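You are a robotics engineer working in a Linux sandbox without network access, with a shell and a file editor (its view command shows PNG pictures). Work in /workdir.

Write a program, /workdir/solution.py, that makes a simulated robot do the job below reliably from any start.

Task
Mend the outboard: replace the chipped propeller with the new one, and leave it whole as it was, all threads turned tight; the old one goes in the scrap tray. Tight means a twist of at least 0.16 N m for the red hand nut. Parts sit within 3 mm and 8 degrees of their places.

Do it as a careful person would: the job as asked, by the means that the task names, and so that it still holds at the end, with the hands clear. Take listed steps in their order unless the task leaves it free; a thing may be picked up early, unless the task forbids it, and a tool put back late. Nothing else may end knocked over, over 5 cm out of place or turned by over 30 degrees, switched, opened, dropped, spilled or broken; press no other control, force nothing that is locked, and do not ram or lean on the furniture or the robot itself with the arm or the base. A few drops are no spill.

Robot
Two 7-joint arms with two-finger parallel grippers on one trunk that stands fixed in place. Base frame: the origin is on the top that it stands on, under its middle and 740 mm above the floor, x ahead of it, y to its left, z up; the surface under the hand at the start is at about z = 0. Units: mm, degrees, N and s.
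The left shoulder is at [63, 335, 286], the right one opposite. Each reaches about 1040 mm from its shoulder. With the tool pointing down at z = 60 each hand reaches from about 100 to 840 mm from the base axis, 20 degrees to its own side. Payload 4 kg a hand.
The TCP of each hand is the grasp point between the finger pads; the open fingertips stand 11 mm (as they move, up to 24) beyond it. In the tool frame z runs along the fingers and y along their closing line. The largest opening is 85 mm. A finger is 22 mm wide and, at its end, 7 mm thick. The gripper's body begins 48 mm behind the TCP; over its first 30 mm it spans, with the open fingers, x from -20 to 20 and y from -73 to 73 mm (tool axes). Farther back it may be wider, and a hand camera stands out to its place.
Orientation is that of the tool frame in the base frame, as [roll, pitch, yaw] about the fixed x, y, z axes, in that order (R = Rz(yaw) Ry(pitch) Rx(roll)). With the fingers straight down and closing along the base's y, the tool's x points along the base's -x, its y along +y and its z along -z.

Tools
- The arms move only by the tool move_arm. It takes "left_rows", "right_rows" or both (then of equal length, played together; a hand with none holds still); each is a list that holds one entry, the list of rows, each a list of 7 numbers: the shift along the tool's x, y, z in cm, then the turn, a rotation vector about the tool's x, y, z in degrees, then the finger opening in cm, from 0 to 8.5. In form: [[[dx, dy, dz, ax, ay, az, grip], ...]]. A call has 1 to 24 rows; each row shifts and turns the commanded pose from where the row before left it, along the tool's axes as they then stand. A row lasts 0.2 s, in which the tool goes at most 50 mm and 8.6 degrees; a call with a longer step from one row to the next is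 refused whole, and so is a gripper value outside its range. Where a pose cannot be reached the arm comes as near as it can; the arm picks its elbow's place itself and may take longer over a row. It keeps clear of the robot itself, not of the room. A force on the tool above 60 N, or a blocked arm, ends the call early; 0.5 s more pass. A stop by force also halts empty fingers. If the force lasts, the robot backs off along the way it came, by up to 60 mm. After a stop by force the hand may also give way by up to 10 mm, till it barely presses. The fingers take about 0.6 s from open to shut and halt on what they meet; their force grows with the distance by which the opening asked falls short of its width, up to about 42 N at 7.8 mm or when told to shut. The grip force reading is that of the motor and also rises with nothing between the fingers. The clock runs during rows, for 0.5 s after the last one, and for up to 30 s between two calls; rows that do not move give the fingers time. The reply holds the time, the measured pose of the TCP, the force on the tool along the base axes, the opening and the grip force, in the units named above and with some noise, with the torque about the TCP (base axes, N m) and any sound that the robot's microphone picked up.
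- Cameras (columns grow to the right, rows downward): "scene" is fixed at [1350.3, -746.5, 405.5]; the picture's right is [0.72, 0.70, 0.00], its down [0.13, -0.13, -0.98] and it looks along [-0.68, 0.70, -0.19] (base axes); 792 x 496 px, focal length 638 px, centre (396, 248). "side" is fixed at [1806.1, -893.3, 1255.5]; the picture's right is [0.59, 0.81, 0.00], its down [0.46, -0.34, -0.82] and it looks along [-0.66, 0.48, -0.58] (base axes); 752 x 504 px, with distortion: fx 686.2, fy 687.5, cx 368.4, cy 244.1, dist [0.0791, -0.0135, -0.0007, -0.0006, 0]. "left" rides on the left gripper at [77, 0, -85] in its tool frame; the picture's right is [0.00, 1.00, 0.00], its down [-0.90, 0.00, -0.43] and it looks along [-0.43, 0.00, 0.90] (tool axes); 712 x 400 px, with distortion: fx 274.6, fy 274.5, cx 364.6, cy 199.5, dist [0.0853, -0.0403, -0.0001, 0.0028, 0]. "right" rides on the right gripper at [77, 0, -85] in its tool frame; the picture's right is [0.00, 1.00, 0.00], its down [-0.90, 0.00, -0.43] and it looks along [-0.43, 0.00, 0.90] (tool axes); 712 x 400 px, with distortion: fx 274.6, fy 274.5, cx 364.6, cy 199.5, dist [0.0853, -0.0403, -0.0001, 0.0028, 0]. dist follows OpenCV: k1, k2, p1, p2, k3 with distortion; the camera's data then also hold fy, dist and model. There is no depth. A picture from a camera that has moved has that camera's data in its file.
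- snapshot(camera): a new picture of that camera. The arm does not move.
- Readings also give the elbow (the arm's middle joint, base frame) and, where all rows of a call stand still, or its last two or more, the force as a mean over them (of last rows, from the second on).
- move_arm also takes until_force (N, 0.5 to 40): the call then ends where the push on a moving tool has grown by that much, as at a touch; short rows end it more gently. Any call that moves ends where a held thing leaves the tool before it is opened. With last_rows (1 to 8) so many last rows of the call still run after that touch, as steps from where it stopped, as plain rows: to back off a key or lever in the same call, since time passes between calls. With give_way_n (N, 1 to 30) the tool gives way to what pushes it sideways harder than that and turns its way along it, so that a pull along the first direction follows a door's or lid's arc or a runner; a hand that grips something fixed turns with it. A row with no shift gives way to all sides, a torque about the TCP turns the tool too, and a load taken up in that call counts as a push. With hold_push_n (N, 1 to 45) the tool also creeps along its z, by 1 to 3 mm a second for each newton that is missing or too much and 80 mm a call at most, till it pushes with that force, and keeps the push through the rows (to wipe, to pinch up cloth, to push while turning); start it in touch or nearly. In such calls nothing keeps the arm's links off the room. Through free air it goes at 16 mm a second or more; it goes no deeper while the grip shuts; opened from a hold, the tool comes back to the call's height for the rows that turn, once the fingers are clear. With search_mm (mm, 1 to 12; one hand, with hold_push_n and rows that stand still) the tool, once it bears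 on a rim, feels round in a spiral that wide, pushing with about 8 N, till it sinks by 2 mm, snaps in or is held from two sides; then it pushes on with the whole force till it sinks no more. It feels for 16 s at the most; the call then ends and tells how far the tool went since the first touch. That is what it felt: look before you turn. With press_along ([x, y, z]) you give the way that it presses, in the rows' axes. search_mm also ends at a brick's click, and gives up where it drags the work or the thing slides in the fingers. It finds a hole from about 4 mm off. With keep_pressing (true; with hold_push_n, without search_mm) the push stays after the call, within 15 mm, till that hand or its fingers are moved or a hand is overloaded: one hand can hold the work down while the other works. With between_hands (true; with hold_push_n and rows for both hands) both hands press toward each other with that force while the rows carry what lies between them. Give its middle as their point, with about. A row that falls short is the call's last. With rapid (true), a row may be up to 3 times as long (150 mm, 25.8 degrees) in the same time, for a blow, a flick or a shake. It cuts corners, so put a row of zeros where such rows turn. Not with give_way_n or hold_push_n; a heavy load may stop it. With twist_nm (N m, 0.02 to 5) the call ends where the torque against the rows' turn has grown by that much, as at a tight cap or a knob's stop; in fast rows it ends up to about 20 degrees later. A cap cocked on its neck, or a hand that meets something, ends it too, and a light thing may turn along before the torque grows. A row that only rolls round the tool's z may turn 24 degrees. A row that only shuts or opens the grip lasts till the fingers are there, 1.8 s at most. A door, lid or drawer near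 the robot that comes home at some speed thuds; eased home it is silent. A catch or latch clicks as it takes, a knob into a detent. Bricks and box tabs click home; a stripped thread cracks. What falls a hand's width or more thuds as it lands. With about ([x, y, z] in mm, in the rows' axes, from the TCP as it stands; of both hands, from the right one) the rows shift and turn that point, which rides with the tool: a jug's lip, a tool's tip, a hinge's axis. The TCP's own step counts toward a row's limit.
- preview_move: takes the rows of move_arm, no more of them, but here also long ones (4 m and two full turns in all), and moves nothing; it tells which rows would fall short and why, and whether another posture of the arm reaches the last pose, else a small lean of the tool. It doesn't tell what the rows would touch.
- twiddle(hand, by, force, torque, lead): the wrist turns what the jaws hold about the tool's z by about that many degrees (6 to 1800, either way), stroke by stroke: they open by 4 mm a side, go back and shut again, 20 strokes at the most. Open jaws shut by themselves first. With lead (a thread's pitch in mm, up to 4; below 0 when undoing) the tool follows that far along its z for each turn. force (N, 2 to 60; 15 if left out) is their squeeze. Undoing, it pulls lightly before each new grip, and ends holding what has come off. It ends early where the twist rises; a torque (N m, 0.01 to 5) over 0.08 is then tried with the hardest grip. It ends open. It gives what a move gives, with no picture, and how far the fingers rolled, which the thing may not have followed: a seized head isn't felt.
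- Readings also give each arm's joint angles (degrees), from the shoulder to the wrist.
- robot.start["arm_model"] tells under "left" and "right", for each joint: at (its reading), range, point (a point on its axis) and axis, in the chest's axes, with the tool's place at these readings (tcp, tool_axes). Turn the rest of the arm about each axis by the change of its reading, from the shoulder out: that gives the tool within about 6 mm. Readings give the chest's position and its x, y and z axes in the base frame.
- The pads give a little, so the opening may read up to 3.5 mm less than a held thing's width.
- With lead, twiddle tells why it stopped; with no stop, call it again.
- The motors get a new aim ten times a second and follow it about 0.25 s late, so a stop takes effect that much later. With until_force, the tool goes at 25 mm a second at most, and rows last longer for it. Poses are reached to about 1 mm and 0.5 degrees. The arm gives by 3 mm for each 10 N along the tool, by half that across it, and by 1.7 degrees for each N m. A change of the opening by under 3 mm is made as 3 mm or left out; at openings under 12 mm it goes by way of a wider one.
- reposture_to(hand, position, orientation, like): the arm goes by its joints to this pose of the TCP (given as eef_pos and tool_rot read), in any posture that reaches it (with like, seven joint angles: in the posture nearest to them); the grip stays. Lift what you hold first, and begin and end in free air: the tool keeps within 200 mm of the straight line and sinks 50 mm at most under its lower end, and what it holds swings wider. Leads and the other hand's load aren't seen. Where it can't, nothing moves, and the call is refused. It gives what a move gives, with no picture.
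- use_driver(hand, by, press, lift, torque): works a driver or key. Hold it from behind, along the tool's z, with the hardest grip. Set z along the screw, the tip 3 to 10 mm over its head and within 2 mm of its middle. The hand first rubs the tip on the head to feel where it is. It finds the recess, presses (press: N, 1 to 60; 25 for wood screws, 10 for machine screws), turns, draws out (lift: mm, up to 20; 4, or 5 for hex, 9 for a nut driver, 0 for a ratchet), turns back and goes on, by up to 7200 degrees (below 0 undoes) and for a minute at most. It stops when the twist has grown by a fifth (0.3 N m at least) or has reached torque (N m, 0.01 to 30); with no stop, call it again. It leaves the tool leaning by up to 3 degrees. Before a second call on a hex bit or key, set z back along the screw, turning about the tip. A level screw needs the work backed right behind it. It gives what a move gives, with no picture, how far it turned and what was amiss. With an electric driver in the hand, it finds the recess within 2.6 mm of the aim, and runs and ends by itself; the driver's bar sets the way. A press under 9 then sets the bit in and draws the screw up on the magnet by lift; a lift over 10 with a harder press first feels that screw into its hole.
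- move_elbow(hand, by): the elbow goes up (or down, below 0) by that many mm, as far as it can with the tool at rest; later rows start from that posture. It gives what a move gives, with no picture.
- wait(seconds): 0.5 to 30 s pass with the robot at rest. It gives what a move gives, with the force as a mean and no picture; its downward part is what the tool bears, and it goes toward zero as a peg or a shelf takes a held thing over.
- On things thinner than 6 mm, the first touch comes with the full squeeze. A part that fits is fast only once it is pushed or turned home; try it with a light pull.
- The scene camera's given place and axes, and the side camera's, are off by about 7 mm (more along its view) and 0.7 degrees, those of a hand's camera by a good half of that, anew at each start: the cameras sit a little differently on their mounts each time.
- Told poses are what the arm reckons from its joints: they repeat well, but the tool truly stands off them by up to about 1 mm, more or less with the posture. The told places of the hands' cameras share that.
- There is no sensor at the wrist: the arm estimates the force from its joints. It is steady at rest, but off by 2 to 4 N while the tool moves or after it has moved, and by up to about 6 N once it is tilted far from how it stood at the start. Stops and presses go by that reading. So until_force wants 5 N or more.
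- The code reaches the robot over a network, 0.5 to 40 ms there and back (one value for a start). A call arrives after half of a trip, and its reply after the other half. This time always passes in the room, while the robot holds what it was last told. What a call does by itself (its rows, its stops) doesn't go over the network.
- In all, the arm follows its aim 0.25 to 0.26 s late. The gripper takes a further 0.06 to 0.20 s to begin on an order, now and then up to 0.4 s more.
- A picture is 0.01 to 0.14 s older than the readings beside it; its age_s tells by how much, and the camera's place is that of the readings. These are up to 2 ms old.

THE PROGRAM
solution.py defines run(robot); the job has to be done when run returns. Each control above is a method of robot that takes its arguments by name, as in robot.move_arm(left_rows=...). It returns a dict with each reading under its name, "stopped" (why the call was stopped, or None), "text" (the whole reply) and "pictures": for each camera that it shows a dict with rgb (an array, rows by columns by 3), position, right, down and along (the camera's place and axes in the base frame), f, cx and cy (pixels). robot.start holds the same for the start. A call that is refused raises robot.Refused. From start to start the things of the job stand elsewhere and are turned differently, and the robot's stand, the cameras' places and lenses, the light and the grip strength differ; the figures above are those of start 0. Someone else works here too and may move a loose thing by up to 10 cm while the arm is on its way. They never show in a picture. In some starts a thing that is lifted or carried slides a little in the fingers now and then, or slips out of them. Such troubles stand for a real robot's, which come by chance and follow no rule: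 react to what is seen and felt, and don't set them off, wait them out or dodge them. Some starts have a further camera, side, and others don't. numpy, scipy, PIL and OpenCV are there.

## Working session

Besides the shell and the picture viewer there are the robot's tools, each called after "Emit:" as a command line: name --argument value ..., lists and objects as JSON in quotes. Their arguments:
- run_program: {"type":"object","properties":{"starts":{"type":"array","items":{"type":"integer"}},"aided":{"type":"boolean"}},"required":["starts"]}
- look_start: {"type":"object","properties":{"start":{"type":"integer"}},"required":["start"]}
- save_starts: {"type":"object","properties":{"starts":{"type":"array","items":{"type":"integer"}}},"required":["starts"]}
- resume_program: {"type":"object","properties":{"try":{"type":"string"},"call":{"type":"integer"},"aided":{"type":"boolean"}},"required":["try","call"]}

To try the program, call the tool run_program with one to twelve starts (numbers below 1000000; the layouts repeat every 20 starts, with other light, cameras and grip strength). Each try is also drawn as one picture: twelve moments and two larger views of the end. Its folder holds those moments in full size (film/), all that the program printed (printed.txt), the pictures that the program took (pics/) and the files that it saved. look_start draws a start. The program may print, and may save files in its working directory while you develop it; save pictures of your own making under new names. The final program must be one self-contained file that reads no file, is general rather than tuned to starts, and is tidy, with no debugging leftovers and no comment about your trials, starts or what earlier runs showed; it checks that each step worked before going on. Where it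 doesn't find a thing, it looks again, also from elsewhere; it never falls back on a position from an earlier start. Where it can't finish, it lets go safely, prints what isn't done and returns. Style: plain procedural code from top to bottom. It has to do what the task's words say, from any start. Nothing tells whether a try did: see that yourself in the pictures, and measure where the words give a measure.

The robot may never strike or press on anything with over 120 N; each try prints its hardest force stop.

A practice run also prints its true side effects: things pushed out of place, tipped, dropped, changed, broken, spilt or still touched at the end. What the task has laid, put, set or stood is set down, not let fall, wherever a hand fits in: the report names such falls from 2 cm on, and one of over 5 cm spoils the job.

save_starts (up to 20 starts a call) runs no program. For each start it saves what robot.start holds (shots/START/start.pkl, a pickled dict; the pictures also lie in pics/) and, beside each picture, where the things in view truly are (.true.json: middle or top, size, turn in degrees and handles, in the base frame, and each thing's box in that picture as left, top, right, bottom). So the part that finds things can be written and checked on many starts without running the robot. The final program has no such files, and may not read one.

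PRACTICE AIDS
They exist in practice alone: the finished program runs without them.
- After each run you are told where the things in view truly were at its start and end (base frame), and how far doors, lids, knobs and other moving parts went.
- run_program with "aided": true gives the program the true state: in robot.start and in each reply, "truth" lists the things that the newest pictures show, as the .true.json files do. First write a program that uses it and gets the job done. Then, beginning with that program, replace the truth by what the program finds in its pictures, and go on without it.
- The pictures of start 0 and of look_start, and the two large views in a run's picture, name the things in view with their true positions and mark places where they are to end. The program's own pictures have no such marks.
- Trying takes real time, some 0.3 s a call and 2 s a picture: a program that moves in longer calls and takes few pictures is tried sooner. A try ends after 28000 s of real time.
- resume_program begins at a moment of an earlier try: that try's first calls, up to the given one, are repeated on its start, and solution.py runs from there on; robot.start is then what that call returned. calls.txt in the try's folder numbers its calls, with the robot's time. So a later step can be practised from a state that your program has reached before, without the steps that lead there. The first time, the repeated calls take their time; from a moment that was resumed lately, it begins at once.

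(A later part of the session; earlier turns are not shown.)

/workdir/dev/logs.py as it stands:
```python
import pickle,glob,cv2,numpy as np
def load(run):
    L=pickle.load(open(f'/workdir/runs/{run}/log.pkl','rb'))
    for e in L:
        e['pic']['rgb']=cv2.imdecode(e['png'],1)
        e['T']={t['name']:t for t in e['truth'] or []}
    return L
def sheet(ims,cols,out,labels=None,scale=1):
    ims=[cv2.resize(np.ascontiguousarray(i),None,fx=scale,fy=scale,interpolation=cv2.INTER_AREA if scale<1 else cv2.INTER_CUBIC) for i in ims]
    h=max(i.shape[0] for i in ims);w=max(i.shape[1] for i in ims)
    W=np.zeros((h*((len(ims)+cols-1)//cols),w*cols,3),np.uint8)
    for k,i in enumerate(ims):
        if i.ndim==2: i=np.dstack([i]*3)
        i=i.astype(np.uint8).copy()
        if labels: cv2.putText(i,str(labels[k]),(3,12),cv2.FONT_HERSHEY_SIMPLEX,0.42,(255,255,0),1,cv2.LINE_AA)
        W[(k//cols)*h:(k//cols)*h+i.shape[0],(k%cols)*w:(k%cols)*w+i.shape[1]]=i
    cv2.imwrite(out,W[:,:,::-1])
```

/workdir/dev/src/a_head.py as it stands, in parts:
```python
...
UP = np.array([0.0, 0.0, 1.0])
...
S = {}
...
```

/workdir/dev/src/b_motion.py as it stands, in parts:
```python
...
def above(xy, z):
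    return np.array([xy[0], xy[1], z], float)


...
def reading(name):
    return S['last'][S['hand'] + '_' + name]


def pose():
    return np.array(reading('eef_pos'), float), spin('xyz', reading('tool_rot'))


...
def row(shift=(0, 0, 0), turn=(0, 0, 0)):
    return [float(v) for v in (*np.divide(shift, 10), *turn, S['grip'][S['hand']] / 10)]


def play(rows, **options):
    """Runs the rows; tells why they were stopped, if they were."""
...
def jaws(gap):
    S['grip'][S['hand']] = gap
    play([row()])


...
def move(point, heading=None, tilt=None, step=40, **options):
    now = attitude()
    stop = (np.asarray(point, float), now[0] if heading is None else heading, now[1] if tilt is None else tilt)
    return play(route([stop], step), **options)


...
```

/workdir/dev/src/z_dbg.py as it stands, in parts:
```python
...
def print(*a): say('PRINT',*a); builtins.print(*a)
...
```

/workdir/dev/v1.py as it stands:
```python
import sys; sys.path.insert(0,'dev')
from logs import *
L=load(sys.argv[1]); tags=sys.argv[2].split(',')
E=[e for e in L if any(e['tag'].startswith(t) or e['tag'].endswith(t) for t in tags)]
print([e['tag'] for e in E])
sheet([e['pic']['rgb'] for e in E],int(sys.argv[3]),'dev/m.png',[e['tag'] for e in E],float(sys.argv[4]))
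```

```bash
cd /workdir; cut -c1-230 runs/019_start2/log.txt | grep -v "< travel" | sed -n '1,16p;52,135p'
```

```text
  12.0 < swing_to([300.0, 380.0, 480.0] 90.00) = None | l [300.5,379.8,480.1] [90,0] F[1.8,-0.2,0.8] Tz0.01 gap85.1 j[-12,-8,0,82,0,106,-78] 
  24.2 < swing_to([300.0, -380.0, 480.0] -90.00) = None | r [299.2,-380.0,479.7] [-90,0] F[1.3,-0.2,-1.5] Tz-0.05 gap85.1 j[-16,-8,-3,82,0,106,-77] 
  34.8 < find_stack((pic pic pic pic pic pic)) = [594.1, -15.6] |  
  34.8 < find_tray((pic pic pic pic pic pic)) = ([860.0, -90.0] 84) |  
        fit cap ([598.7, -19.4, 221.4] 0.43) T[600.0,-20.0,225.0] y0.0 t0
  42.5  < solve_mount((([633.4, -81.2, 373.9] arr [-1.4, -1.4, 168.1])) 225.00) = ([-0.0, 0.7, -1.8, 0.0, 0.0, 0.0] [599.1, -20.0]) |  
        fit cap ([599.0, -20.5, 223.2] 0.44) T[600.0,-20.0,225.0] y0.0 t0
  45.5  < solve_mount((([633.4, -81.2, 373.9] arr [-1.4, -1.4, 168.1]) ([664.7, 18.9, 374.3] arr [0.5, 3.3, 171.1])) 225.00) = ([-0.4, 0.8, -2.6, 0.0, 0.0, -0.0] [599.4, -19.7]) |  
  46.7      call18 move_elbow {'hand': 'right', 'by': 200} STOP: ['right hand out of reach, approached as far as the arm can: row 1'] r [598.5,-19.7,290.3] [30,0] F[0.9,0.3,-1.8] Tz-0.1 gap85.1 j[22,49,-26,37,20,96,-7] 
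        fit cap ([599.6, -20.0, 225.0] 0.51) T[600.0,-20.0,225.0] y0.0 t0
  48.8  < solve_mount((([633.4, -81.2, 373.9] arr [-1.4, -1.4, 168.1]) ([664.7, 18.9, 374.3] arr [0.5, 3.3, 171.1]) ([559.4, 45.9, 373.6] arr [1.7, 4.7, 169.9])) 225.00) = ([-0.4, 0.7, -2.6, 0.0, 0.0, 0.0] [599.5, -19.8]) |  
  50.6      call21 move_elbow {'hand': 'right', 'by': 200} STOP: ['right hand out of reach, approached as far as the arm can: row 1'] r [598.6,-19.9,290.0] [120,0] F[0.4,-0.4,-1.0] Tz0.01 gap85.1 j[24,48,-20,37,15,96,84] 
        fit cap ([599.6, -19.0, 227.4] 0.47) T[600.0,-20.0,225.0] y0.0 t0
  52.5  < solve_mount((([633.4, -81.2, 373.9] arr [-1.4, -1.4, 168.1]) ([664.7, 18.9, 374.3] arr [0.5, 3.3, 171.1]) ([559.4, 45.9, 373.6] arr [1.7, 4.7, 169.9]) ([560.1, 46.2, 329.1] arr [1.1, 24.2, 127.2])) 225.00) = ([-1.0, -0.1
        fit cap ([599.4, -19.5, 224.2] 0.41) T[600.0,-20.0,225.0] y0.0 t0
  56.2  < solve_mount((([633.4, -81.2, 373.9] arr [-1.4, -1.4, 168.1]) ([664.7, 18.9, 374.3] arr [0.5, 3.3, 171.1]) ([559.4, 45.9, 373.6] arr [1.7, 4.7, 169.9]) ([560.1, 46.2, 329.1] arr [1.1, 24.2, 127.2]) ([638.4, -85.8, 328.1] 
 233.4      call116 move_arm {'until_force': 5} STOP:stopped in row 6 (right hand): the force on the tool changed by as much as was asked; the  [] r [420.1,169.9,23.9] [54,0] F[0.5,-0.1,0.7] Tz-0.03 gap37.6 j[56,58,5,66,-4,56,3] T
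 233.4   < lower(20.49) = 3.41 | r [420.1,169.9,23.9] [54,0] F[0.5,-0.1,0.7] Tz-0.03 gap37.6 j[56,58,5,66,-4,56,3] T[421.0,170.0,6.0] y39.0 t0
 235.4   < release(ring {at=[420.0, 170.0, 5.5] yaw=39.35}) = None | r [419.9,169.6,79.4] [54,0] F[1.3,-1.4,-2.2] Tz-0.05 gap61.9 j[56,53,4,65,-4,62,3] T[421.0,170.0,6.0] y39.0 t0
 235.4  < park(ring) = None | r [419.9,169.6,79.4] [54,0] F[1.3,-1.4,-2.2] Tz-0.05 gap61.9 j[56,53,4,65,-4,62,3] T[421.0,170.0,6.0] y39.0 t0
 235.4 < set_aside(ring) = True | r [419.9,169.6,79.4] [54,0] F[1.3,-1.4,-2.2] Tz-0.05 gap61.9 j[56,53,4,65,-4,62,3] T[421.0,170.0,6.0] y39.0 t0
 235.4 > set_aside(spacer)
 243.7   < reach_shaft(spacer 15.00 0.00) = None | r [599.6,-19.7,195.4] [15,0] F[1.5,-0.5,0.0] Tz0.0 gap53.2 j[35,48,13,53,-10,79,-10] T[600.0,-20.0,176.0] y0.0 t0
 244.9   < shut_on(spacer) = None | r [599.5,-19.9,196.1] [15,0] F[1.2,-0.2,0.1] Tz0.01 gap28.9 j[35,48,13,53,-10,80,-10] T[600.0,-20.0,176.0] y0.0 t0
 246.6  < take_off(spacer 0.00) = None | r [599.7,-20.5,260.4] [15,0] F[0.1,-0.2,-2.3] Tz-0.06 gap28.9 j[34,47,13,44,-9,90,-10] T[600.0,-21.0,240.0] y0.0 t0
 246.6   < parking_spot(spacer 0) = ({at=[650.0, -220.0, 6.0] yaw=None} 10.56) |  T[600.0,-21.0,240.0] y0.0 t0
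 253.4      call127 move_arm {'until_force': 5} STOP:stopped in row 6 (right hand): the force on the tool changed by as much as was asked; the  [] r [650.6,-219.1,26.3] [11,0] F[0.9,-0.2,1.2] Tz0.0 gap28.9 j[16,56,12,71,-12,54,8] 
 253.4   < lower(21.48) = 4.82 | r [650.6,-219.1,26.3] [11,0] F[0.9,-0.2,1.2] Tz0.0 gap28.9 j[16,56,12,71,-12,54,8] T[651.0,-219.0,6.0] y-4.0 t0
 255.5   < release(spacer {at=[650.0, -220.0, 6.0] yaw=-4.34}) = None | r [649.6,-219.2,81.0] [11,0] F[0.7,-0.2,-2.2] Tz-0.01 gap53.2 j[17,51,12,70,-11,60,8] T[651.0,-219.0,6.0] y-4.0 t0
 255.5  < park(spacer) = None | r [649.6,-219.2,81.0] [11,0] F[0.7,-0.2,-2.2] Tz-0.01 gap53.2 j[17,51,12,70,-11,60,8] T[651.0,-219.0,6.0] y-4.0 t0
 255.5 < set_aside(spacer) = True | r [649.6,-219.2,81.0] [11,0] F[0.7,-0.2,-2.2] Tz-0.01 gap53.2 j[17,51,12,70,-11,60,8] T[651.0,-219.0,6.0] y-4.0 t0
 255.5 > scrap(old)
 266.2   < reach_shaft(old 15.00 25) = None | r [594.7,-21.2,179.2] [15,25] F[0.8,0.8,-1.8] Tz-0.01 gap68.4 j[44,34,16,91,-2,32,-17] T[600.0,-20.0,144.0] y0.0 t0
 267.9   < shut_on(old) = None | r [594.9,-20.9,179.8] [15,25] F[0.8,0.8,-1.6] Tz0.0 gap43.5 j[44,34,16,91,-2,32,-17] T[600.0,-20.0,144.0] y0.0 t0
 270.2  < take_off(old 25) = None | r [594.9,-20.6,295.7] [15,25] F[1.7,1.1,-4.0] Tz-0.1 gap43.5 j[44,27,16,79,0,51,-16] T[600.0,-20.0,260.0] y0.0 t0
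 270.2  < find_tray((pic) ([860.0, -90.0] 84)) = ([846.7, -93.3] 81) |  T[600.0,-20.0,260.0] y0.0 t0
 274.3  < find_tray((pic) ([846.7, -93.3] 81)) = ([855.0, -85.0] 84) |  T[847.0,-93.0,71.0] y2.0 t1
 278.5      call142 move_arm {'until_force': 5} STOP:stopped in row 13 (right hand): the force on the tool changed by as much as was asked; the [] r [849.5,-86.6,66.0] [17,25] F[-0.7,-0.1,-3.4] Tz0.06 gap43.5 j[20,69,10,38,-12,48,
 278.5  < lower(60.34) = 5.66 | r [849.5,-86.6,66.0] [17,25] F[-0.7,-0.1,-3.4] Tz0.06 gap43.5 j[20,69,10,38,-12,48,4] T[854.0,-85.0,30.0] y2.0 t0
 280.8  < release(old {at=[855.0, -85.0, 30.0] yaw=2.45}) = None | r [850.1,-86.5,122.0] [17,25] F[0.2,-0.1,-0.2] Tz-0.03 gap68.0 j[20,66,10,34,-11,55,4] T[854.0,-85.0,30.0] y2.0 t0
 280.8 < scrap(old) = True | r [850.1,-86.5,122.0] [17,25] F[0.2,-0.1,-0.2] Tz-0.03 gap68.0 j[20,66,10,34,-11,55,4] T[854.0,-85.0,30.0] y2.0 t0
 280.8 > mount(new)
 280.8  < choose_grip(new 0.00) = (right 27.00 0.00) |  T[421.0,-102.0,26.0] y-79.0 t0
 286.1   < locate(pic new [420.8, -101.7, 26.0] 14) = {at=[420.8, -101.8, 26.0] yaw=42.00 match=0.55} |  T[421.0,-102.0,26.0] y-79.0 t0
 289.1   < locate(pic new [420.8, -101.8, 26.0] 7) = {at=[420.3, -101.7, 26.0] yaw=42.00 match=0.39} |  T[421.0,-102.0,26.0] y-79.0 t0
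 292.2  < approach(new 27.00 0.00) = True | r [419.8,-101.8,61.4] [27,0] F[0.5,-1.1,-0.8] Tz0.03 gap68.0 j[36,36,6,109,-6,36,0] T[421.0,-102.0,26.0] y-79.0 t0
 293.9  < shut_on(new) = None | r [420.0,-101.6,61.4] [27,0] F[0.7,-0.9,-0.8] Tz-0.04 gap43.5 j[36,36,6,109,-6,36,1] T[421.0,-101.0,26.0] y-79.0 t0
        fit new ([600.0, -20.7, 256.5] 0.34) T[600.0,-21.0,256.0] y-121.0 t1
 309.9      call163 move_arm {'until_force': 6} STOP:stopped in row 6 (right hand): the force on the tool changed by as much as was asked; the  [] r [599.0,-19.8,179.5] [-15,0] F[0.8,-0.3,-1.2] Tz0.15 gap43.5 j[36,49,16,55,-12,78,
 309.9   < lower(175.08 6) = 4.42 | r [599.0,-19.8,179.5] [-15,0] F[0.8,-0.3,-1.2] Tz0.15 gap43.5 j[36,49,16,55,-12,78,-38] T[600.0,-20.0,144.0] y-121.0 t0
 309.9  < thread_on(new) = {at=[599.6, -19.8, 144.0] yaw=0.00 mounted=True loose=True} | r [599.0,-19.8,179.5] [-15,0] F[0.8,-0.3,-1.2] Tz0.15 gap43.5 j[36,49,16,55,-12,78,-38] T[600.0,-20.0,144.0] y-121.0 t0
 312.1  < release(new {at=[599.6, -19.8, 144.0] yaw=0.00 mounted=True loose=True}) = None | r [599.4,-19.7,234.7] [-15,0] F[0.6,-0.3,-1.4] Tz-0.12 gap68.4 j[36,48,16,48,-12,86,-39] T[600.0,-20.0,144.0] y-121.0 t0
        fit new ([599.8, -20.3, 144.0] 0.27) T[600.0,-20.0,144.0] y-121.0 t0
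 314.1  < sits_on_shaft(new) = True | r [599.2,-19.2,240.4] [15,0] F[0.8,-0.1,-2.0] Tz0.14 gap85.1 j[33,47,10,47,-7,86,-11] T[600.0,-20.0,144.0] y-121.0 t0
 314.1 < mount(new) = True | r [599.2,-19.2,240.4] [15,0] F[0.8,-0.1,-2.0] Tz0.14 gap85.1 j[33,47,10,47,-7,86,-11] T[600.0,-20.0,144.0] y-121.0 t0
 314.1 > mount(spacer)
 314.1  < choose_grip(spacer 0.00) = (right 10.66 0.00) |  T[651.0,-219.0,6.0] y-4.0 t0
 317.9   < locate(pic spacer [650.0, -220.0, 6.0] 14) = {at=[650.3, -219.0, 6.0] yaw=None match=0.64} |  T[651.0,-219.0,6.0] y-4.0 t0
 320.8   < locate(pic spacer [650.3, -219.0, 6.0] 7) = {at=[650.1, -219.1, 6.0] yaw=None match=0.59} |  T[651.0,-219.0,6.0] y-4.0 t0
 323.9  < approach(spacer 10.66 0.00) = True | r [650.2,-218.1,25.3] [11,0] F[0.4,-1.0,0.4] Tz0.0 gap53.2 j[16,56,10,71,-10,54,6] T[651.0,-219.0,6.0] y-4.0 t0
 325.5  < shut_on(spacer) = None | r [650.2,-218.2,25.3] [11,0] F[0.4,-1.0,0.4] Tz0.03 gap28.9 j[16,56,10,71,-10,54,6] T[651.0,-219.0,6.0] y-4.0 t0
        fit spacer ([600.5, -19.5, 237.5] 0.38) T[600.0,-20.0,236.0] y0.0 t0
 339.0      call186 move_arm {'until_force': 6} STOP:stopped in row 18 (right hand): the force on the tool changed by as much as was asked; the [] r [598.7,-19.6,196.9] [15,0] F[1.1,-0.8,0.0] Tz0.04 gap28.9 j[34,48,10,53,-7,79,-11
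 339.0   < lower(191.48 6) = 5.42 | r [598.7,-19.6,196.9] [15,0] F[1.1,-0.8,0.0] Tz0.04 gap28.9 j[34,48,10,53,-7,79,-11] T[599.0,-20.0,176.0] y0.0 t0
 339.0  < thread_on(spacer) = {at=[599.6, -19.8, 176.0] yaw=0.00 mounted=True loose=True} | r [598.7,-19.6,196.9] [15,0] F[1.1,-0.8,0.0] Tz0.04 gap28.9 j[34,48,10,53,-7,79,-11] T[599.0,-20.0,176.0] y0.0 t0
 341.1  < release(spacer {at=[599.6, -19.8, 176.0] yaw=0.00 mounted=True loose=True}) = None | r [598.2,-19.5,252.1] [15,0] F[0.6,1.1,-0.7] Tz-0.12 gap53.2 j[33,47,10,46,-7,88,-12] T[599.0,-20.0,176.0] y0.0 t0
        fit spacer ([599.2, -19.5, 176.0] 0.31) T[599.0,-20.0,176.0] y0.0 t0
 342.4  < sits_on_shaft(spacer) = True | r [599.7,-19.5,251.6] [15,0] F[0.5,1.4,-0.7] Tz-0.06 gap85.1 j[33,47,10,45,-7,88,-12] T[599.0,-20.0,176.0] y0.0 t0
 342.4 < mount(spacer) = True | r [599.7,-19.5,251.6] [15,0] F[0.5,1.4,-0.7] Tz-0.06 gap85.1 j[33,47,10,45,-7,88,-12] T[599.0,-20.0,176.0] y0.0 t0
 342.4 > mount(ring)
 342.4  < choose_grip(ring 0.00) = (right 54.35 0.00) |  T[421.0,170.0,6.0] y39.0 t0
 347.0   < locate(pic ring [420.0, 170.0, 5.5] 14) = {at=[420.5, 170.4, 5.5] yaw=None match=0.60} |  T[421.0,170.0,6.0] y39.0 t0
 350.7   < locate(pic ring [420.5, 170.4, 5.5] 7) = {at=[420.5, 170.7, 5.5] yaw=None match=0.52} |  T[421.0,170.0,6.0] y39.0 t0
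 350.7  < approach(ring 54.35 0.00) = True | r [420.7,170.4,23.8] [54,0] F[0.7,-0.2,-0.2] Tz0.12 gap62.3 j[54,58,0,66,0,56,0] T[421.0,170.0,6.0] y39.0 t0
 352.0  < shut_on(ring) = None | r [420.7,170.5,23.8] [54,0] F[0.6,-0.3,0.1] Tz0.11 gap37.6 j[54,58,0,66,0,56,0] T[421.0,170.0,6.0] y39.0 t0
        fit ring ([599.4, -20.6, 236.8] 0.25) T[600.0,-20.0,237.0] y0.0 t1
 363.6      call203 move_arm {'until_force': 6} STOP:stopped in row 15 (right hand): the force on the tool changed by as much as was asked; the [] r [599.9,-19.2,205.2] [15,0] F[0.2,-1.3,-1.4] Tz0.06 gap37.6 j[33,48,8,52,-6,80,-12
 363.6   < lower(202.49 6) = 2.71 | r [599.9,-19.2,205.2] [15,0] F[0.2,-1.3,-1.4] Tz0.06 gap37.6 j[33,48,8,52,-6,80,-12] T[599.0,-20.0,192.0] y0.0 t2
 363.6  < thread_on(ring) = {at=[599.6, -19.8, 187.5] yaw=0.00 mounted=True loose=True} | r [599.9,-19.2,205.2] [15,0] F[0.2,-1.3,-1.4] Tz0.06 gap37.6 j[33,48,8,52,-6,80,-12] T[599.0,-20.0,192.0] y0.0 t2
 365.9  < release(ring {at=[599.6, -19.8, 187.5] yaw=0.00 mounted=True loose=True}) = None | r [599.9,-18.9,260.6] [15,0] F[0.4,-0.9,-0.8] Tz0.06 gap61.9 j[32,47,8,44,-6,90,-12] T[600.0,-20.0,188.0] y0.0 t0
        fit ring ([598.9, -18.9, 187.5] 0.21) T[600.0,-20.0,188.0] y0.0 t0
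 367.2  < sits_on_shaft(ring) = True | r [599.8,-19.8,263.2] [15,0] F[0.8,-0.8,-0.7] Tz0.0 gap84.7 j[33,47,8,44,-5,90,-12] T[600.0,-20.0,188.0] y0.0 t0
 367.2 < mount(ring) = True | r [599.8,-19.8,263.2] [15,0] F[0.8,-0.8,-0.7] Tz0.0 gap84.7 j[33,47,8,44,-5,90,-12] T[600.0,-20.0,188.0] y0.0 t0
 367.2 > mount(nut)
 367.2  < choose_grip(nut 0.00) = (right 13.25 0.00) |  T[520.0,-220.0,8.0] y-90.0 t0
 370.8   < locate(pic nut [520.0, -220.0, 8.0] 14) = {at=[519.5, -220.2, 8.0] yaw=None match=0.55} |  T[520.0,-220.0,8.0] y-90.0 t0
 373.8   < locate(pic nut [519.5, -220.2, 8.0] 7) = {at=[519.1, -220.1, 8.0] yaw=None match=0.58} |  T[520.0,-220.0,8.0] y-90.0 t0
 376.9  < approach(nut 13.25 0.00) = True | r [519.4,-219.6,25.6] [14,-1] F[2.1,-1.8,0.1] Tz0.02 gap58.0 j[17,44,5,101,-6,36,6] T[520.0,-220.0,8.0] y-90.0 t0
 378.5  < shut_on(nut) = None | r [519.4,-219.8,25.5] [14,0] F[1.5,-1.8,-0.4] Tz-0.07 gap32.9 j[17,44,6,101,-6,36,5] T[520.0,-220.0,9.0] y-91.0 t1
        fit nut ([599.0, -20.3, 238.7] 0.45) T[600.0,-20.0,239.0] y-90.0 t1
 390.3      call227 move_arm {'until_force': 6} STOP:stopped in row 6 (right hand): the force on the tool changed by as much as was asked; the  [] r [599.4,-19.5,244.7] [15,0] F[0.9,-0.7,-0.6] Tz0.07 gap32.9 j[32,47,6,47,-5,86,-12
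 390.3   < lower(223.30 6) = 21.40 | r [599.4,-19.5,244.7] [15,0] F[0.9,-0.7,-0.6] Tz0.07 gap32.9 j[32,47,6,47,-5,86,-12] T[600.0,-19.0,228.0] y-89.0 t1
 408.4      call228 move_arm {'hold_push_n': 7, 'search_mm': 4} STOP: ['the right tool went since the first touch: [-0.1, -0.1, -0.3]'] r [598.8,-19.9,226.8] [15,1] F[0.4,-0.8,6.5] Tz0.0 gap32.9 j[32,47,6,50,-4,83,-12] T[600.0,-20
 409.6      call229 move_arm {'until_force': 6} STOP:stopped in row 1 (right hand): the force on the tool changed by as much as was asked; the  [] r [598.8,-19.9,226.8] [15,1] F[1.4,-0.8,0.3] Tz-0.03 gap32.9 j[32,47,6,50,-4,83,-12
 409.6   < lower(223.30 6) = 3.50 | r [598.8,-19.9,226.8] [15,1] F[1.4,-0.8,0.3] Tz-0.03 gap32.9 j[32,47,6,50,-4,83,-12] T[600.0,-20.0,210.0] y-90.0 t0
 409.6  < thread_on(nut) = {at=[599.6, -19.8, 210.0] yaw=0.00 mounted=True loose=True} | r [598.8,-19.9,226.8] [15,1] F[1.4,-0.8,0.3] Tz-0.03 gap32.9 j[32,47,6,50,-4,83,-12] T[600.0,-20.0,210.0] y-90.0 t0
 523.5      call282 move_arm {'twist_nm': 0.35} STOP:stopped in row 24 (right hand): the torque grew by the amount asked; the commanded pose is [] r [599.8,-19.4,219.0] [-74,0] F[0.8,-1.1,-0.5] Tz0.07 gap32.9 j[20,50,-28,49,21,85,
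 524.3  < tighten() = True | r [599.7,-19.2,219.0] [-75,0] F[0.6,-1.2,-0.2] Tz0.59 gap32.9 j[20,50,-28,49,21,84,-116] 
 526.6  < release(nut {at=[599.6, -19.8, 201.0] yaw=0.00 mounted=True loose=False}) = None | r [599.5,-19.1,273.7] [-76,0] F[2.0,-0.5,-2.4] Tz-0.01 gap58.0 j[21,49,-27,40,20,93,-114] T[600.0,-20.0,201.0] y-90.0 t0
 527.8      call286 move_elbow {'hand': 'right', 'by': 200} STOP: ['right hand out of reach, approached as far as the arm can: row 1'] r [599.5,-19.1,274.2] [-76,0] F[0.9,-0.4,-1.1] Tz-0.13 gap58.0 j[24,48,-17,40,13,93,-111] 
```

```bash
cd /workdir; python - <<'E'
import sys; sys.path.insert(0,'dev')
from logs import *
for r in('019_start2','019_start4'):
  for e in load(r)[-12:]:
    print(e['t'],e['tag'],[(n[:6],e['T'][n]['yaw']) for n in('new propeller','brass spacer','zinc anode ring','red hand nut') if n in e['T']])
E
cut -c1-260 runs/019_start2/log.txt | grep -v "< travel" | sed -n '17,30p;136,170p'; grep -c move_elbow runs/019_start4/log.txt; grep "travel" runs/019_start4/log.txt | cut -c1-200 | awk '{print $1,$NF,$(NF-3),$(NF-1)}' | head -0; grep -E "swing_to|EXC|hold_push" runs/019_start4/log.txt | cut -c1-260
```

```text
347.0 approach ring [('new pr', -121.0), ('brass ', 0.0), ('zinc a', 39.0), ('red ha', -90.0)]
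350.7 approach ring [('new pr', -121.0), ('brass ', 0.0), ('zinc a', 39.0), ('red ha', -90.0)]
358.9 thread_on ring [('new pr', -121.0), ('brass ', 0.0), ('zinc a', 0.0), ('red ha', -90.0)]
367.2 sits_on_shaft ring [('new pr', -114.0), ('brass ', -1.0), ('zinc a', 0.0), ('red ha', -90.0)]
370.8 approach nut [('new pr', -114.0), ('brass ', -1.0), ('zinc a', 0.0), ('red ha', -90.0)]
373.8 approach nut [('new pr', -114.0), ('brass ', -1.0), ('zinc a', 0.0), ('red ha', -90.0)]
385.4 thread_on nut [('new pr', -114.0), ('brass ', -1.0), ('zinc a', 0.0), ('red ha', -90.0)]
531.5 sits_on_shaft nut [('new pr', -114.0), ('brass ', -1.0), ('zinc a', 0.0), ('red ha', -90.0)]
536.3 approach cap [('new pr', -114.0), ('brass ', -1.0), ('zinc a', 0.0), ('red ha', -90.0)]
539.1 approach cap [('new pr', -114.0), ('brass ', -1.0), ('zinc a', 0.0), ('red ha', -90.0)]
553.0 thread_on cap [('new pr', -114.0), ('brass ', -1.0), ('zinc a', 0.0), ('red ha', -90.0)]
581.9 sits_on_shaft cap [('new pr', -114.0), ('brass ', -1.0), ('zinc a', 0.0), ('red ha', -90.0)]
377.5 sits_on_shaft ring [('new pr', 149.0), ('brass ', -120.0), ('zinc a', -90.0), ('red ha', -149.0)]
382.2 approach nut [('new pr', 149.0), ('brass ', -120.0), ('zinc a', -90.0), ('red ha', -149.0)]
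387.9 approach nut [('new pr', 149.0), ('brass ', -120.0), ('zinc a', -90.0), ('red ha', -153.0)]
390.1 look_for nut [('new pr', 149.0), ('brass ', -120.0), ('zinc a', -90.0), ('red ha', -153.0)]
392.7 approach nut [('new pr', 149.0), ('brass ', -120.0), ('zinc a', -90.0), ('red ha', -153.0)]
395.5 approach nut [('new pr', 149.0), ('brass ', -120.0), ('zinc a', -90.0), ('red ha', -153.0)]
402.1 thread_on nut [('new pr', 149.0), ('brass ', -120.0), ('zinc a', -90.0), ('red ha', 157.0)]
531.8 sits_on_shaft nut [('new pr', 149.0), ('brass ', -120.0), ('zinc a', -90.0), ('red ha', 154.0)]
538.2 approach cap [('new pr', 149.0), ('brass ', -120.0), ('zinc a', -90.0), ('red ha', 154.0)]
541.1 approach cap [('new pr', 149.0), ('brass ', -120.0), ('zinc a', -90.0), ('red ha', 154.0)]
550.2 thread_on cap [('new pr', 149.0), ('brass ', -120.0), ('zinc a', -90.0), ('red ha', 154.0)]
566.4 sits_on_shaft cap [('new pr', 149.0), ('brass ', -120.0), ('zinc a', -90.0), ('red ha', 154.0)]
  56.2 < calibrate() = (pic pic pic) | r [599.4,-19.3,244.7] [-60,0] F[0.4,-0.1,-0.2] Tz-0.01 gap85.1 j[47,52,51,47,-38,93,-72] 
  56.2 < find_stand_yaw((pic pic pic pic pic pic pic)) = 0.00 |  
  58.4      call27 move_elbow {'hand': 'right', 'by': 200} STOP: ['right hand out of reach, approached as far as the arm can: row 1'] r [599.4,-19.6,245.8] [-60,0] F[0.3,-0.3,-0.4] Tz-0.05 gap85.1 j[38,48,22,46,-16,88,-81] 
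  62.8  < locate(pic new [420.0, -100.0] 130) = {at=[420.8, -101.7, 26.0] yaw=42.00 match=0.58} |  T[421.0,-102.0,26.0] y-79.0 t0
  62.8 < look_for(new [420.0, -100.0] 250) = True | r [420.4,-100.3,250.2] [32,0] F[1.7,0.5,-0.6] Tz-0.14 gap85.1 j[34,19,2,94,0,67,0] T[421.0,-102.0,26.0] y-79.0 t0
  62.8 > set_aside(cap)
  69.5   < reach_shaft(cap 15.00 40.00) = None | r [590.5,-22.1,237.0] [15,40] F[-0.1,0.6,-0.7] Tz0.0 gap52.4 j[51,25,20,104,19,16,-38] T[600.0,-20.0,225.0] y0.0 t0
  71.2   < shut_on(cap) = None | r [590.3,-22.3,236.7] [15,40] F[-2.2,-1.1,-1.2] Tz0.03 gap26.8 j[51,25,20,104,19,15,-38] T[600.0,-20.0,225.0] y0.0 t0
  72.7      call33 move_arm {'hold_push_n': 25, 'press_along': [0.6441236297613864, -0.0013350390187056166, -0.7649202358768099]} STOP: ['heard: pop'] r [590.6,-22.1,260.0] [15,40] F[1.2,1.4,-1.6] Tz-0.06 gap26.8 j[50,23,19,102,19,19,-37] T[600.0,-20.0,248.0] 
  72.7   < pull_cap() = None | r [590.6,-22.1,260.0] [15,40] F[1.2,1.4,-1.6] Tz-0.06 gap26.8 j[50,23,19,102,19,19,-37] T[600.0,-20.0,248.0] y-1.0 t1
  73.5  < take_off(cap 40.00) = None | r [590.6,-22.0,261.6] [15,40] F[0.8,1.2,-2.1] Tz-0.22 gap26.8 j[50,23,18,102,19,19,-36] T[600.0,-20.0,250.0] y-1.0 t1
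  73.5   < parking_spot(cap 40) = ({at=[400.0, 80.0, 15.0] yaw=None} 50.33) |  T[600.0,-20.0,250.0] y-1.0 t1
  80.2      call38 move_arm {'until_force': 5} STOP:stopped in row 6 (right hand): the force on the tool changed by as much as was asked; the  [] r [393.7,72.5,27.3] [50,40] F[0.1,0.4,-0.1] Tz0.03 gap26.8 j[64,47,19,131,16,-39,-23] T[400.0,80.0,15.0] y34.0 t1
  80.2   < lower(22.97) = 4.33 | r [393.7,72.5,27.3] [50,40] F[0.1,0.4,-0.1] Tz0.03 gap26.8 j[64,47,19,131,16,-39,-23] T[400.0,80.0,15.0] y34.0 t1
        fit nut ([599.7, -19.5, 201.0] 0.26) T[600.0,-20.0,201.0] y-90.0 t0
 531.5  < sits_on_shaft(nut) = True | r [600.0,-20.0,278.5] [15,0] F[1.4,-0.4,-1.1] Tz-0.01 gap85.1 j[21,50,-30,39,23,95,-24] T[600.0,-20.0,201.0] y-90.0 t0
 531.5 < mount(nut) = True | r [600.0,-20.0,278.5] [15,0] F[1.4,-0.4,-1.1] Tz-0.01 gap85.1 j[21,50,-30,39,23,95,-24] T[600.0,-20.0,201.0] y-90.0 t0
 531.5 > mount(cap)
 531.5  < choose_grip(cap 0.00) = (right 50.37 0.00) |  T[400.0,80.0,15.0] y34.0 t0
 532.7      call289 move_elbow {'hand': 'right', 'by': 200} STOP: ['right hand out of reach, approached as far as the arm can: row 1'] r [600.1,-20.1,279.6] [15,0] F[1.5,-0.7,-1.4] Tz0.08 gap85.1 j[22,49,-26,39,20,94,-23] 
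 536.3   < locate(pic cap [400.0, 80.0, 15.0] 14) = {at=[399.9, 80.1, 15.0] yaw=None match=0.51} |  T[400.0,80.0,15.0] y34.0 t0
 539.1   < locate(pic cap [399.9, 80.1, 15.0] 7) = {at=[399.7, 80.0, 15.0] yaw=None match=0.48} |  T[400.0,80.0,15.0] y34.0 t0
 542.2  < approach(cap 50.37 0.00) = True | r [399.3,80.4,25.8] [50,0] F[0.9,-0.9,-0.5] Tz-0.18 gap52.1 j[35,53,-27,87,29,48,-22] T[400.0,80.0,15.0] y34.0 t0
 543.9  < shut_on(cap) = None | r [398.9,79.7,25.7] [50,0] F[1.1,-0.4,0.1] Tz-0.08 gap26.8 j[35,52,-27,87,29,48,-22] T[400.0,80.0,15.0] y34.0 t0
 546.1      call300 move_elbow {'hand': 'right', 'by': 200} STOP: ['right hand out of reach, approached as far as the arm can: row 1'] r [398.8,79.7,55.6] [50,0] F[1.2,-0.6,-0.1] Tz-0.14 gap26.8 j[44,47,-11,86,11,48,-8] T[400.0,80.0,45.0] y34.0 t0
        fit cap ([599.0, -20.2, 245.6] 0.40) T[601.0,-20.0,246.0] y-1.0 t0
 557.1      call310 move_arm {'until_force': 6} STOP:stopped in row 6 (right hand): the force on the tool changed by as much as was asked; the  [] r [599.8,-20.2,246.1] [15,0] F[0.7,-0.1,0.0] Tz-0.03 gap26.8 j[28,47,-4,46,2,87,-16] T[601.0,-20.0,236.0] y-1.0 t
 557.1   < lower(231.48 6) = 14.62 | r [599.8,-20.2,246.1] [15,0] F[0.7,-0.1,0.0] Tz-0.03 gap26.8 j[28,47,-4,46,2,87,-16] T[601.0,-20.0,236.0] y-1.0 t0
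 561.1      call311 move_arm {'hold_push_n': 7, 'search_mm': 4} STOP:stopped in row 3 (right hand): it sank and bears again, or is held from two sides; the com ['the right tool went since the first touch: [-0.7, -0.2, -9.7]'] r [599.0,-20.4,236.6] [15,0] F[0.8
 562.5      call312 move_arm {'until_force': 6} STOP:stopped in row 3 (right hand): the force on the tool changed by as much as was asked; the  [] r [599.0,-20.4,236.6] [15,0] F[0.9,-0.9,0.4] Tz-0.04 gap26.8 j[28,47,-4,47,3,85,-16] T[600.0,-20.0,226.0] y-1.0 t
 562.5   < lower(231.48 6) = 5.12 | r [599.0,-20.4,236.6] [15,0] F[0.9,-0.9,0.4] Tz-0.04 gap26.8 j[28,47,-4,47,3,85,-16] T[600.0,-20.0,226.0] y-1.0 t0
 562.5  < thread_on(cap) = {at=[599.6, -19.8, 225.0] yaw=0.00 mounted=True loose=True} | r [599.0,-20.4,236.6] [15,0] F[0.9,-0.9,0.4] Tz-0.04 gap26.8 j[28,47,-4,47,3,85,-16] T[600.0,-20.0,226.0] y-1.0 t0
 564.8  < release(cap {at=[599.6, -19.8, 225.0] yaw=0.00 mounted=True loose=True}) = None | r [599.5,-19.8,290.9] [15,0] F[0.8,-1.6,-1.3] Tz-0.07 gap52.1 j[29,47,-4,38,3,95,-16] T[600.0,-20.0,226.0] y-1.0 t0
 570.3      call319 move_arm {'until_force': 5} STOP:stopped in row 6 (right hand): the force on the tool changed by as much as was asked; the  [] r [599.5,-19.9,265.1] [15,0] F[0.1,-1.3,-0.3] Tz-0.04 gap0.0 j[28,47,-4,43,2,90,-16] 
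 570.3   < lower(260.24) = 4.86 | r [599.5,-19.9,265.1] [15,0] F[0.1,-1.3,-0.3] Tz-0.04 gap0.0 j[28,47,-4,43,2,90,-16] 
 579.7      call329 move_arm {} STOP: ['heard: snap'] r [600.1,-19.4,263.9] [15,1] F[-3.6,-3.4,23.9] Tz0.06 gap0.0 j[28,46,-4,45,3,88,-16] 
 580.6  < press_cap() = True | r [599.5,-20.4,284.1] [15,0] F[0.3,-1.6,-2.2] Tz0.04 gap0.0 j[29,47,-4,39,2,94,-16] 
        fit cap ([599.6, -19.5, 225.0] 0.50) T[600.0,-20.0,225.0] y-1.0 t0
 581.9  < sits_on_shaft(cap) = True | r [599.7,-19.1,310.9] [15,0] F[0.3,-0.1,-1.1] Tz-0.01 gap85.1 j[29,48,-3,32,3,100,-16] T[600.0,-20.0,225.0] y-1.0 t0
 581.9 < mount(cap) = True | r [599.7,-19.1,310.9] [15,0] F[0.3,-0.1,-1.1] Tz-0.01 gap85.1 j[29,48,-3,32,3,100,-16] T[600.0,-20.0,225.0] y-1.0 t0
PRINT The outboard is mended.
11
  12.3 < swing_to([300.0, 380.0, 480.0] 90.00) = None | l [299.9,379.8,479.9] [90,0] F[-2.2,0.7,0.4] Tz0.01 gap85.2 j[-11,-8,0,82,0,106,-78] 
  23.9 < swing_to([300.0, -380.0, 480.0] -90.00) = None | r [299.9,-380.2,480.1] [-90,0] F[-0.1,-0.4,0.1] Tz0.02 gap85.2 j[-10,-8,2,82,0,106,-78] 
  71.1      call34 move_arm {'hold_push_n': 25, 'press_along': [0.0, -0.0034906514152236376, -0.9999939076577904]} STOP: ['heard: pop'] l [230.3,249.5,257.6] [-15,0] F[0.1,-0.9,-1.9] Tz0.0 gap26.7 j[-20,-16,-32,127,-9,67,7] T[230.0,250.0,248.0] y-90.0 t0
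 344.6      call183 move_arm {'hold_push_n': 7, 'search_mm': 4} STOP:stopped in row 3 (left hand): it sank and bears again, or is held from two sides; the comm ['the left tool went since the first touch: [-1.4, 0.7, -0.4]'] l [228.8,250.0,195.2] [-16,1] F[-0.7
 416.5      call232 move_arm {'hold_push_n': 7, 'search_mm': 4} STOP:stopped in row 3 (left hand): it sank and bears again, or is held from two sides; the comm ['the left tool went since the first touch: [-0.1, 0.1, -0.3]'] l [229.7,249.5,227.2] [-14,0] F[-1.0
```

```bash
cd /workdir; sed -n 196,208p runs/019_start2/calls.txt | cut -c1-300; grep -E "lower|fit " runs/019_start4/log.txt | cut -c1-200 | tail -24; python dev/v1.py 019_start2 "thread_on ring,sits_on_shaft ring,sits_on_shaft spacer" 3 0.9
```

```text
196 352.0 s move_arm
197 352.9 s move_arm
198 357.4 s move_arm
199 358.2 s move_arm
200 358.9 s move_arm
201 359.0 s snapshot
202 359.8 s move_arm
203 363.6 s move_arm
204 364.8 s move_arm
205 365.9 s move_arm
206 367.2 s move_arm
207 367.2 s snapshot
208 370.8 s move_arm
  80.8   < lower(21.48) = 3.62 | l [361.3,450.8,25.1] [22,0] F[0.0,1.8,3.0] Tz0.05 gap26.7 j[-20,34,3,130,-5,16,5] T[361.0,451.0,15.0] y-53.0 t0
 208.4   < lower(21.30) = 4.60 | l [440.1,419.5,25.9] [13,0] F[-0.3,3.3,2.9] Tz-0.06 gap33.2 j[-24,39,-15,117,21,26,-20] T[439.0,420.0,8.0] y-149.0 t0
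 231.5   < lower(20.49) = 6.71 | l [420.3,519.5,27.2] [28,0] F[-2.0,1.4,0.2] Tz-0.02 gap37.5 j[-28,38,0,114,-1,28,1] T[420.0,520.0,8.0] y-47.0 t0
 251.9   < lower(21.48) = 3.82 | l [489.5,348.4,25.3] [-27,0] F[-1.0,0.8,2.0] Tz0.05 gap28.8 j[-9,41,-9,109,11,31,20] T[489.0,349.0,6.0] y-102.0 t0
 274.8  < lower(60.08) = 38.02 | l [235.0,10.3,98.1] [-61,0] F[-0.7,0.6,-4.5] Tz-0.02 gap43.7 j[40,29,-28,118,22,37,-22] T[235.0,11.0,63.0] y-136.0 t0
 280.6  < lower(60.08) = 5.12 | l [239.4,20.5,65.2] [-60,0] F[0.6,1.7,0.1] Tz0.0 gap43.7 j[48,31,-16,121,17,30,-17] T[240.0,21.0,30.0] y-135.0 t0
        fit new ([230.2, 248.5, 257.5] 0.31) T[231.0,249.0,258.0] y149.0 t0
 315.0   < lower(175.08 6) = 3.72 | l [229.5,249.5,178.8] [-16,0] F[-0.5,2.9,-0.8] Tz0.18 gap43.7 j[7,-5,-16,139,-2,46,-6] T[231.0,250.0,144.0] y149.0 t0
        fit new ([230.4, 248.8, 144.0] 0.34) T[230.0,249.0,144.0] y149.0 t0
        fit spacer ([229.7, 249.0, 237.5] 0.39) T[230.0,250.0,237.0] y-120.0 t0
 336.6   < lower(191.48 6) = 29.12 | l [230.4,249.3,220.6] [-16,1] F[-1.8,2.0,-0.5] Tz0.04 gap28.8 j[7,-11,-15,133,-3,57,-4] T[231.0,250.0,201.0] y-120.0 t0
 345.6   < lower(191.48 6) = 3.72 | l [228.9,250.1,195.2] [-16,1] F[0.0,1.3,0.4] Tz-0.09 gap28.8 j[7,-9,-15,137,-3,50,-5] T[230.0,250.0,176.0] y-120.0 t0
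        fit spacer ([229.8, 249.7, 176.0] 0.35) T[230.0,250.0,176.0] y-120.0 t0
        fit ring ([230.8, 248.2, 236.3] 0.24) T[231.0,249.0,237.0] y-90.0 t0
 374.0   < lower(202.49 6) = 3.71 | l [229.6,249.7,206.2] [-15,0] F[0.6,1.5,1.6] Tz0.07 gap37.5 j[6,-9,-16,135,-3,54,-5] T[230.0,250.0,188.0] y-90.0 t0
        fit ring ([229.6, 248.6, 187.5] 0.24) T[230.0,250.0,188.0] y-90.0 t0
        fit nut ([229.0, 249.1, 238.4] 0.53) T[230.0,249.0,239.0] y157.0 t0
 405.2   < lower(223.30 6) = 21.60 | l [229.8,249.7,244.9] [-15,0] F[-1.4,2.3,-0.3] Tz0.04 gap33.5 j[16,-13,-7,129,-1,63,-8] T[231.0,250.0,228.0] y157.0 t0
 417.5   < lower(223.30 6) = 3.90 | l [229.6,249.5,227.2] [-14,0] F[-0.3,0.2,2.1] Tz0.04 gap33.2 j[16,-11,-8,132,-1,59,-9] T[230.0,250.0,210.0] y154.0 t0
        fit nut ([229.4, 249.4, 201.0] 0.24) T[230.0,250.0,201.0] y154.0 t0
        fit cap ([230.4, 248.3, 246.9] 0.50) T[231.0,249.0,246.0] y-90.0 t0
 555.4   < lower(231.48 6) = 5.12 | l [229.9,249.7,236.6] [-14,0] F[-2.1,0.0,1.6] Tz-0.03 gap26.7 j[-5,-12,-23,130,-6,62,-1] T[231.0,250.0,226.0] y-89.0 t0
 561.4   < lower(260.24) = 5.06 | l [231.3,249.1,265.3] [-15,0] F[0.6,1.5,2.9] Tz0.08 gap0.0 j[-4,-15,-21,126,-6,68,1] 
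        fit cap ([229.6, 248.8, 225.0] 0.52) T[230.0,250.0,225.0] y-89.0 t0
['sits_on_shaft spacer', 'thread_on ring', 'sits_on_shaft ring']
```

View /workdir/dev/m.png

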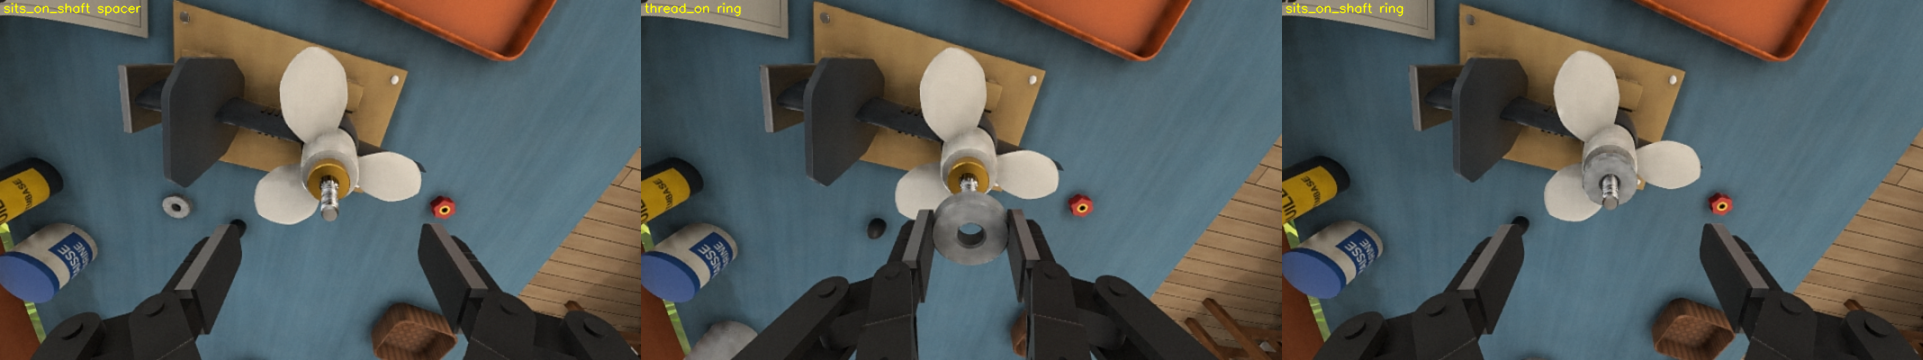

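```bash
cd /workdir; cat > dev/src/x4.py <<'E'

def run(robot):
    S.update(robot=robot,last=robot.start,hand='right',held=None,heard=[],grip={'right':0,'left':85})
    def rep(tag):
        T={t['name']:t for t in S['last']['truth']}
        print(tag,S['last']['time_s'],reading('eef_pos'),reading('contact_force'),reading('finger_gap'),[(n[:3],T[n]['centre'],T[n]['yaw'],T[n]['tilt']) for n in('new propeller','brass spacer','zinc anode ring') if n in T])
    rep('start')
    move(above(pose()[0],202.49),step=4,until_force=6); rep('lower')
    jaws(62); rep('open')
    move(pose()[0]+55*UP); rep('up')
E
cd dev/src; cat a_head.py b_motion.py x4.py > ../../solution.py
```

```text
(no output)
```

Emit:
resume_program --try "019_start2" --call 202 --aided true

```text
start 2: the program ran to its end; ended at 366 s after 3 calls; force stops 0; side effects: none; picture: runs/020_start2/film.png
truly, at the start (base frame, mm): new propeller middle [408.0, -108.0, 26.0], turned -79.0 degrees; brass spacer middle [600.0, -20.0, 176.0], turned 0.0 degrees; zinc anode ring middle [600.0, -20.0, 188.0], turned 0.0 degrees; red hand nut middle [600.0, -20.0, 201.0], turned 0.0 degrees; black cone cap middle [600.0, -20.0, 225.0], turned 0.0 degrees; chipped propeller middle [604.0, -34.0, 144.0], turned 0.0 degrees; scrap tray top [848.0, -92.0, 4.0], turned -6.0 degrees; gear oil bottle middle [420.0, 360.0, 96.0], turned 0.0 degrees; peg basket middle [240.0, -280.0, 20.0], turned -9.0 degrees; marine grease tub middle [300.0, 340.0, 40.0], turned 0.0 degrees
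truly, at the end (base frame, mm): new propeller middle [586.0, -18.0, 144.0], turned -114.0 degrees; brass spacer middle [600.0, -20.0, 176.0], turned -1.0 degrees; zinc anode ring middle [600.0, -20.0, 188.0], turned 0.0 degrees; red hand nut middle [520.0, -220.0, 8.0], turned -90.0 degrees; black cone cap middle [400.0, 80.0, 15.0], turned 34.0 degrees; chipped propeller middle [858.0, -99.0, 30.0], turned 2.0 degrees; scrap tray top [848.0, -92.0, 4.0], turned -6.0 degrees; scrap tray middle [848.0, -92.0, 15.0], turned -6.0 degrees; gear oil bottle middle [420.0, 360.0, 96.0], turned 0.0 degrees; leaflet middle [854.0, 291.0, 133.0], turned -2.0 degrees; marine grease tub middle [300.0, 340.0, 40.0], turned 0.0 degrees
start 359.8 [600.1, -18.9, 256.2] [-0.2, -1.7, -2.5] 37.6 [('new', [586.0, -17.0, 144.0], -121.0, 0), ('bra', [599.0, -20.0, 176.0], 0.0, 0), ('zin', [600.0, -19.0, 238.0], 0.0, 0)]
lower 363.6 [599.9, -19.4, 205.3] [0.2, -1.3, -1.4] 37.6 [('new', [586.0, -18.0, 144.0], -114.0, 0), ('bra', [600.0, -20.0, 176.0], -1.0, 0), ('zin', [599.0, -20.0, 192.0], 0.0, 2)]
open 364.8 [599.8, -19.3, 206.1] [0.2, -1.1, -0.9] 61.9 [('new', [586.0, -18.0, 144.0], -114.0, 0), ('bra', [600.0, -20.0, 176.0], -1.0, 0), ('zin', [600.0, -20.0, 188.0], 0.0, 0)]
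up 365.9 [600.4, -19.4, 260.2] [0.1, -1.0, -0.5] 61.9 [('new', [586.0, -18.0, 144.0], -114.0, 0), ('bra', [600.0, -20.0, 176.0], -1.0, 0), ('zin', [600.0, -20.0, 188.0], 0.0, 0)]
```

```bash
cd /workdir; python - <<'E'
s=open('dev/src/x4.py').read()
s=s.replace("move(above(pose()[0],202.49),step=4,until_force=6); rep('lower')","""move(above(pose()[0],228),step=4,until_force=6); rep('lower')
    for k in range(13):
        st=play([row((0,0,2))],until_force=6); rep('step %s'%bool(st))
        if st: break""")
open('dev/src/x4.py','w').write(s)
E
cd dev/src; cat a_head.py b_motion.py x4.py > ../../solution.py
```

```text
(no output)
```

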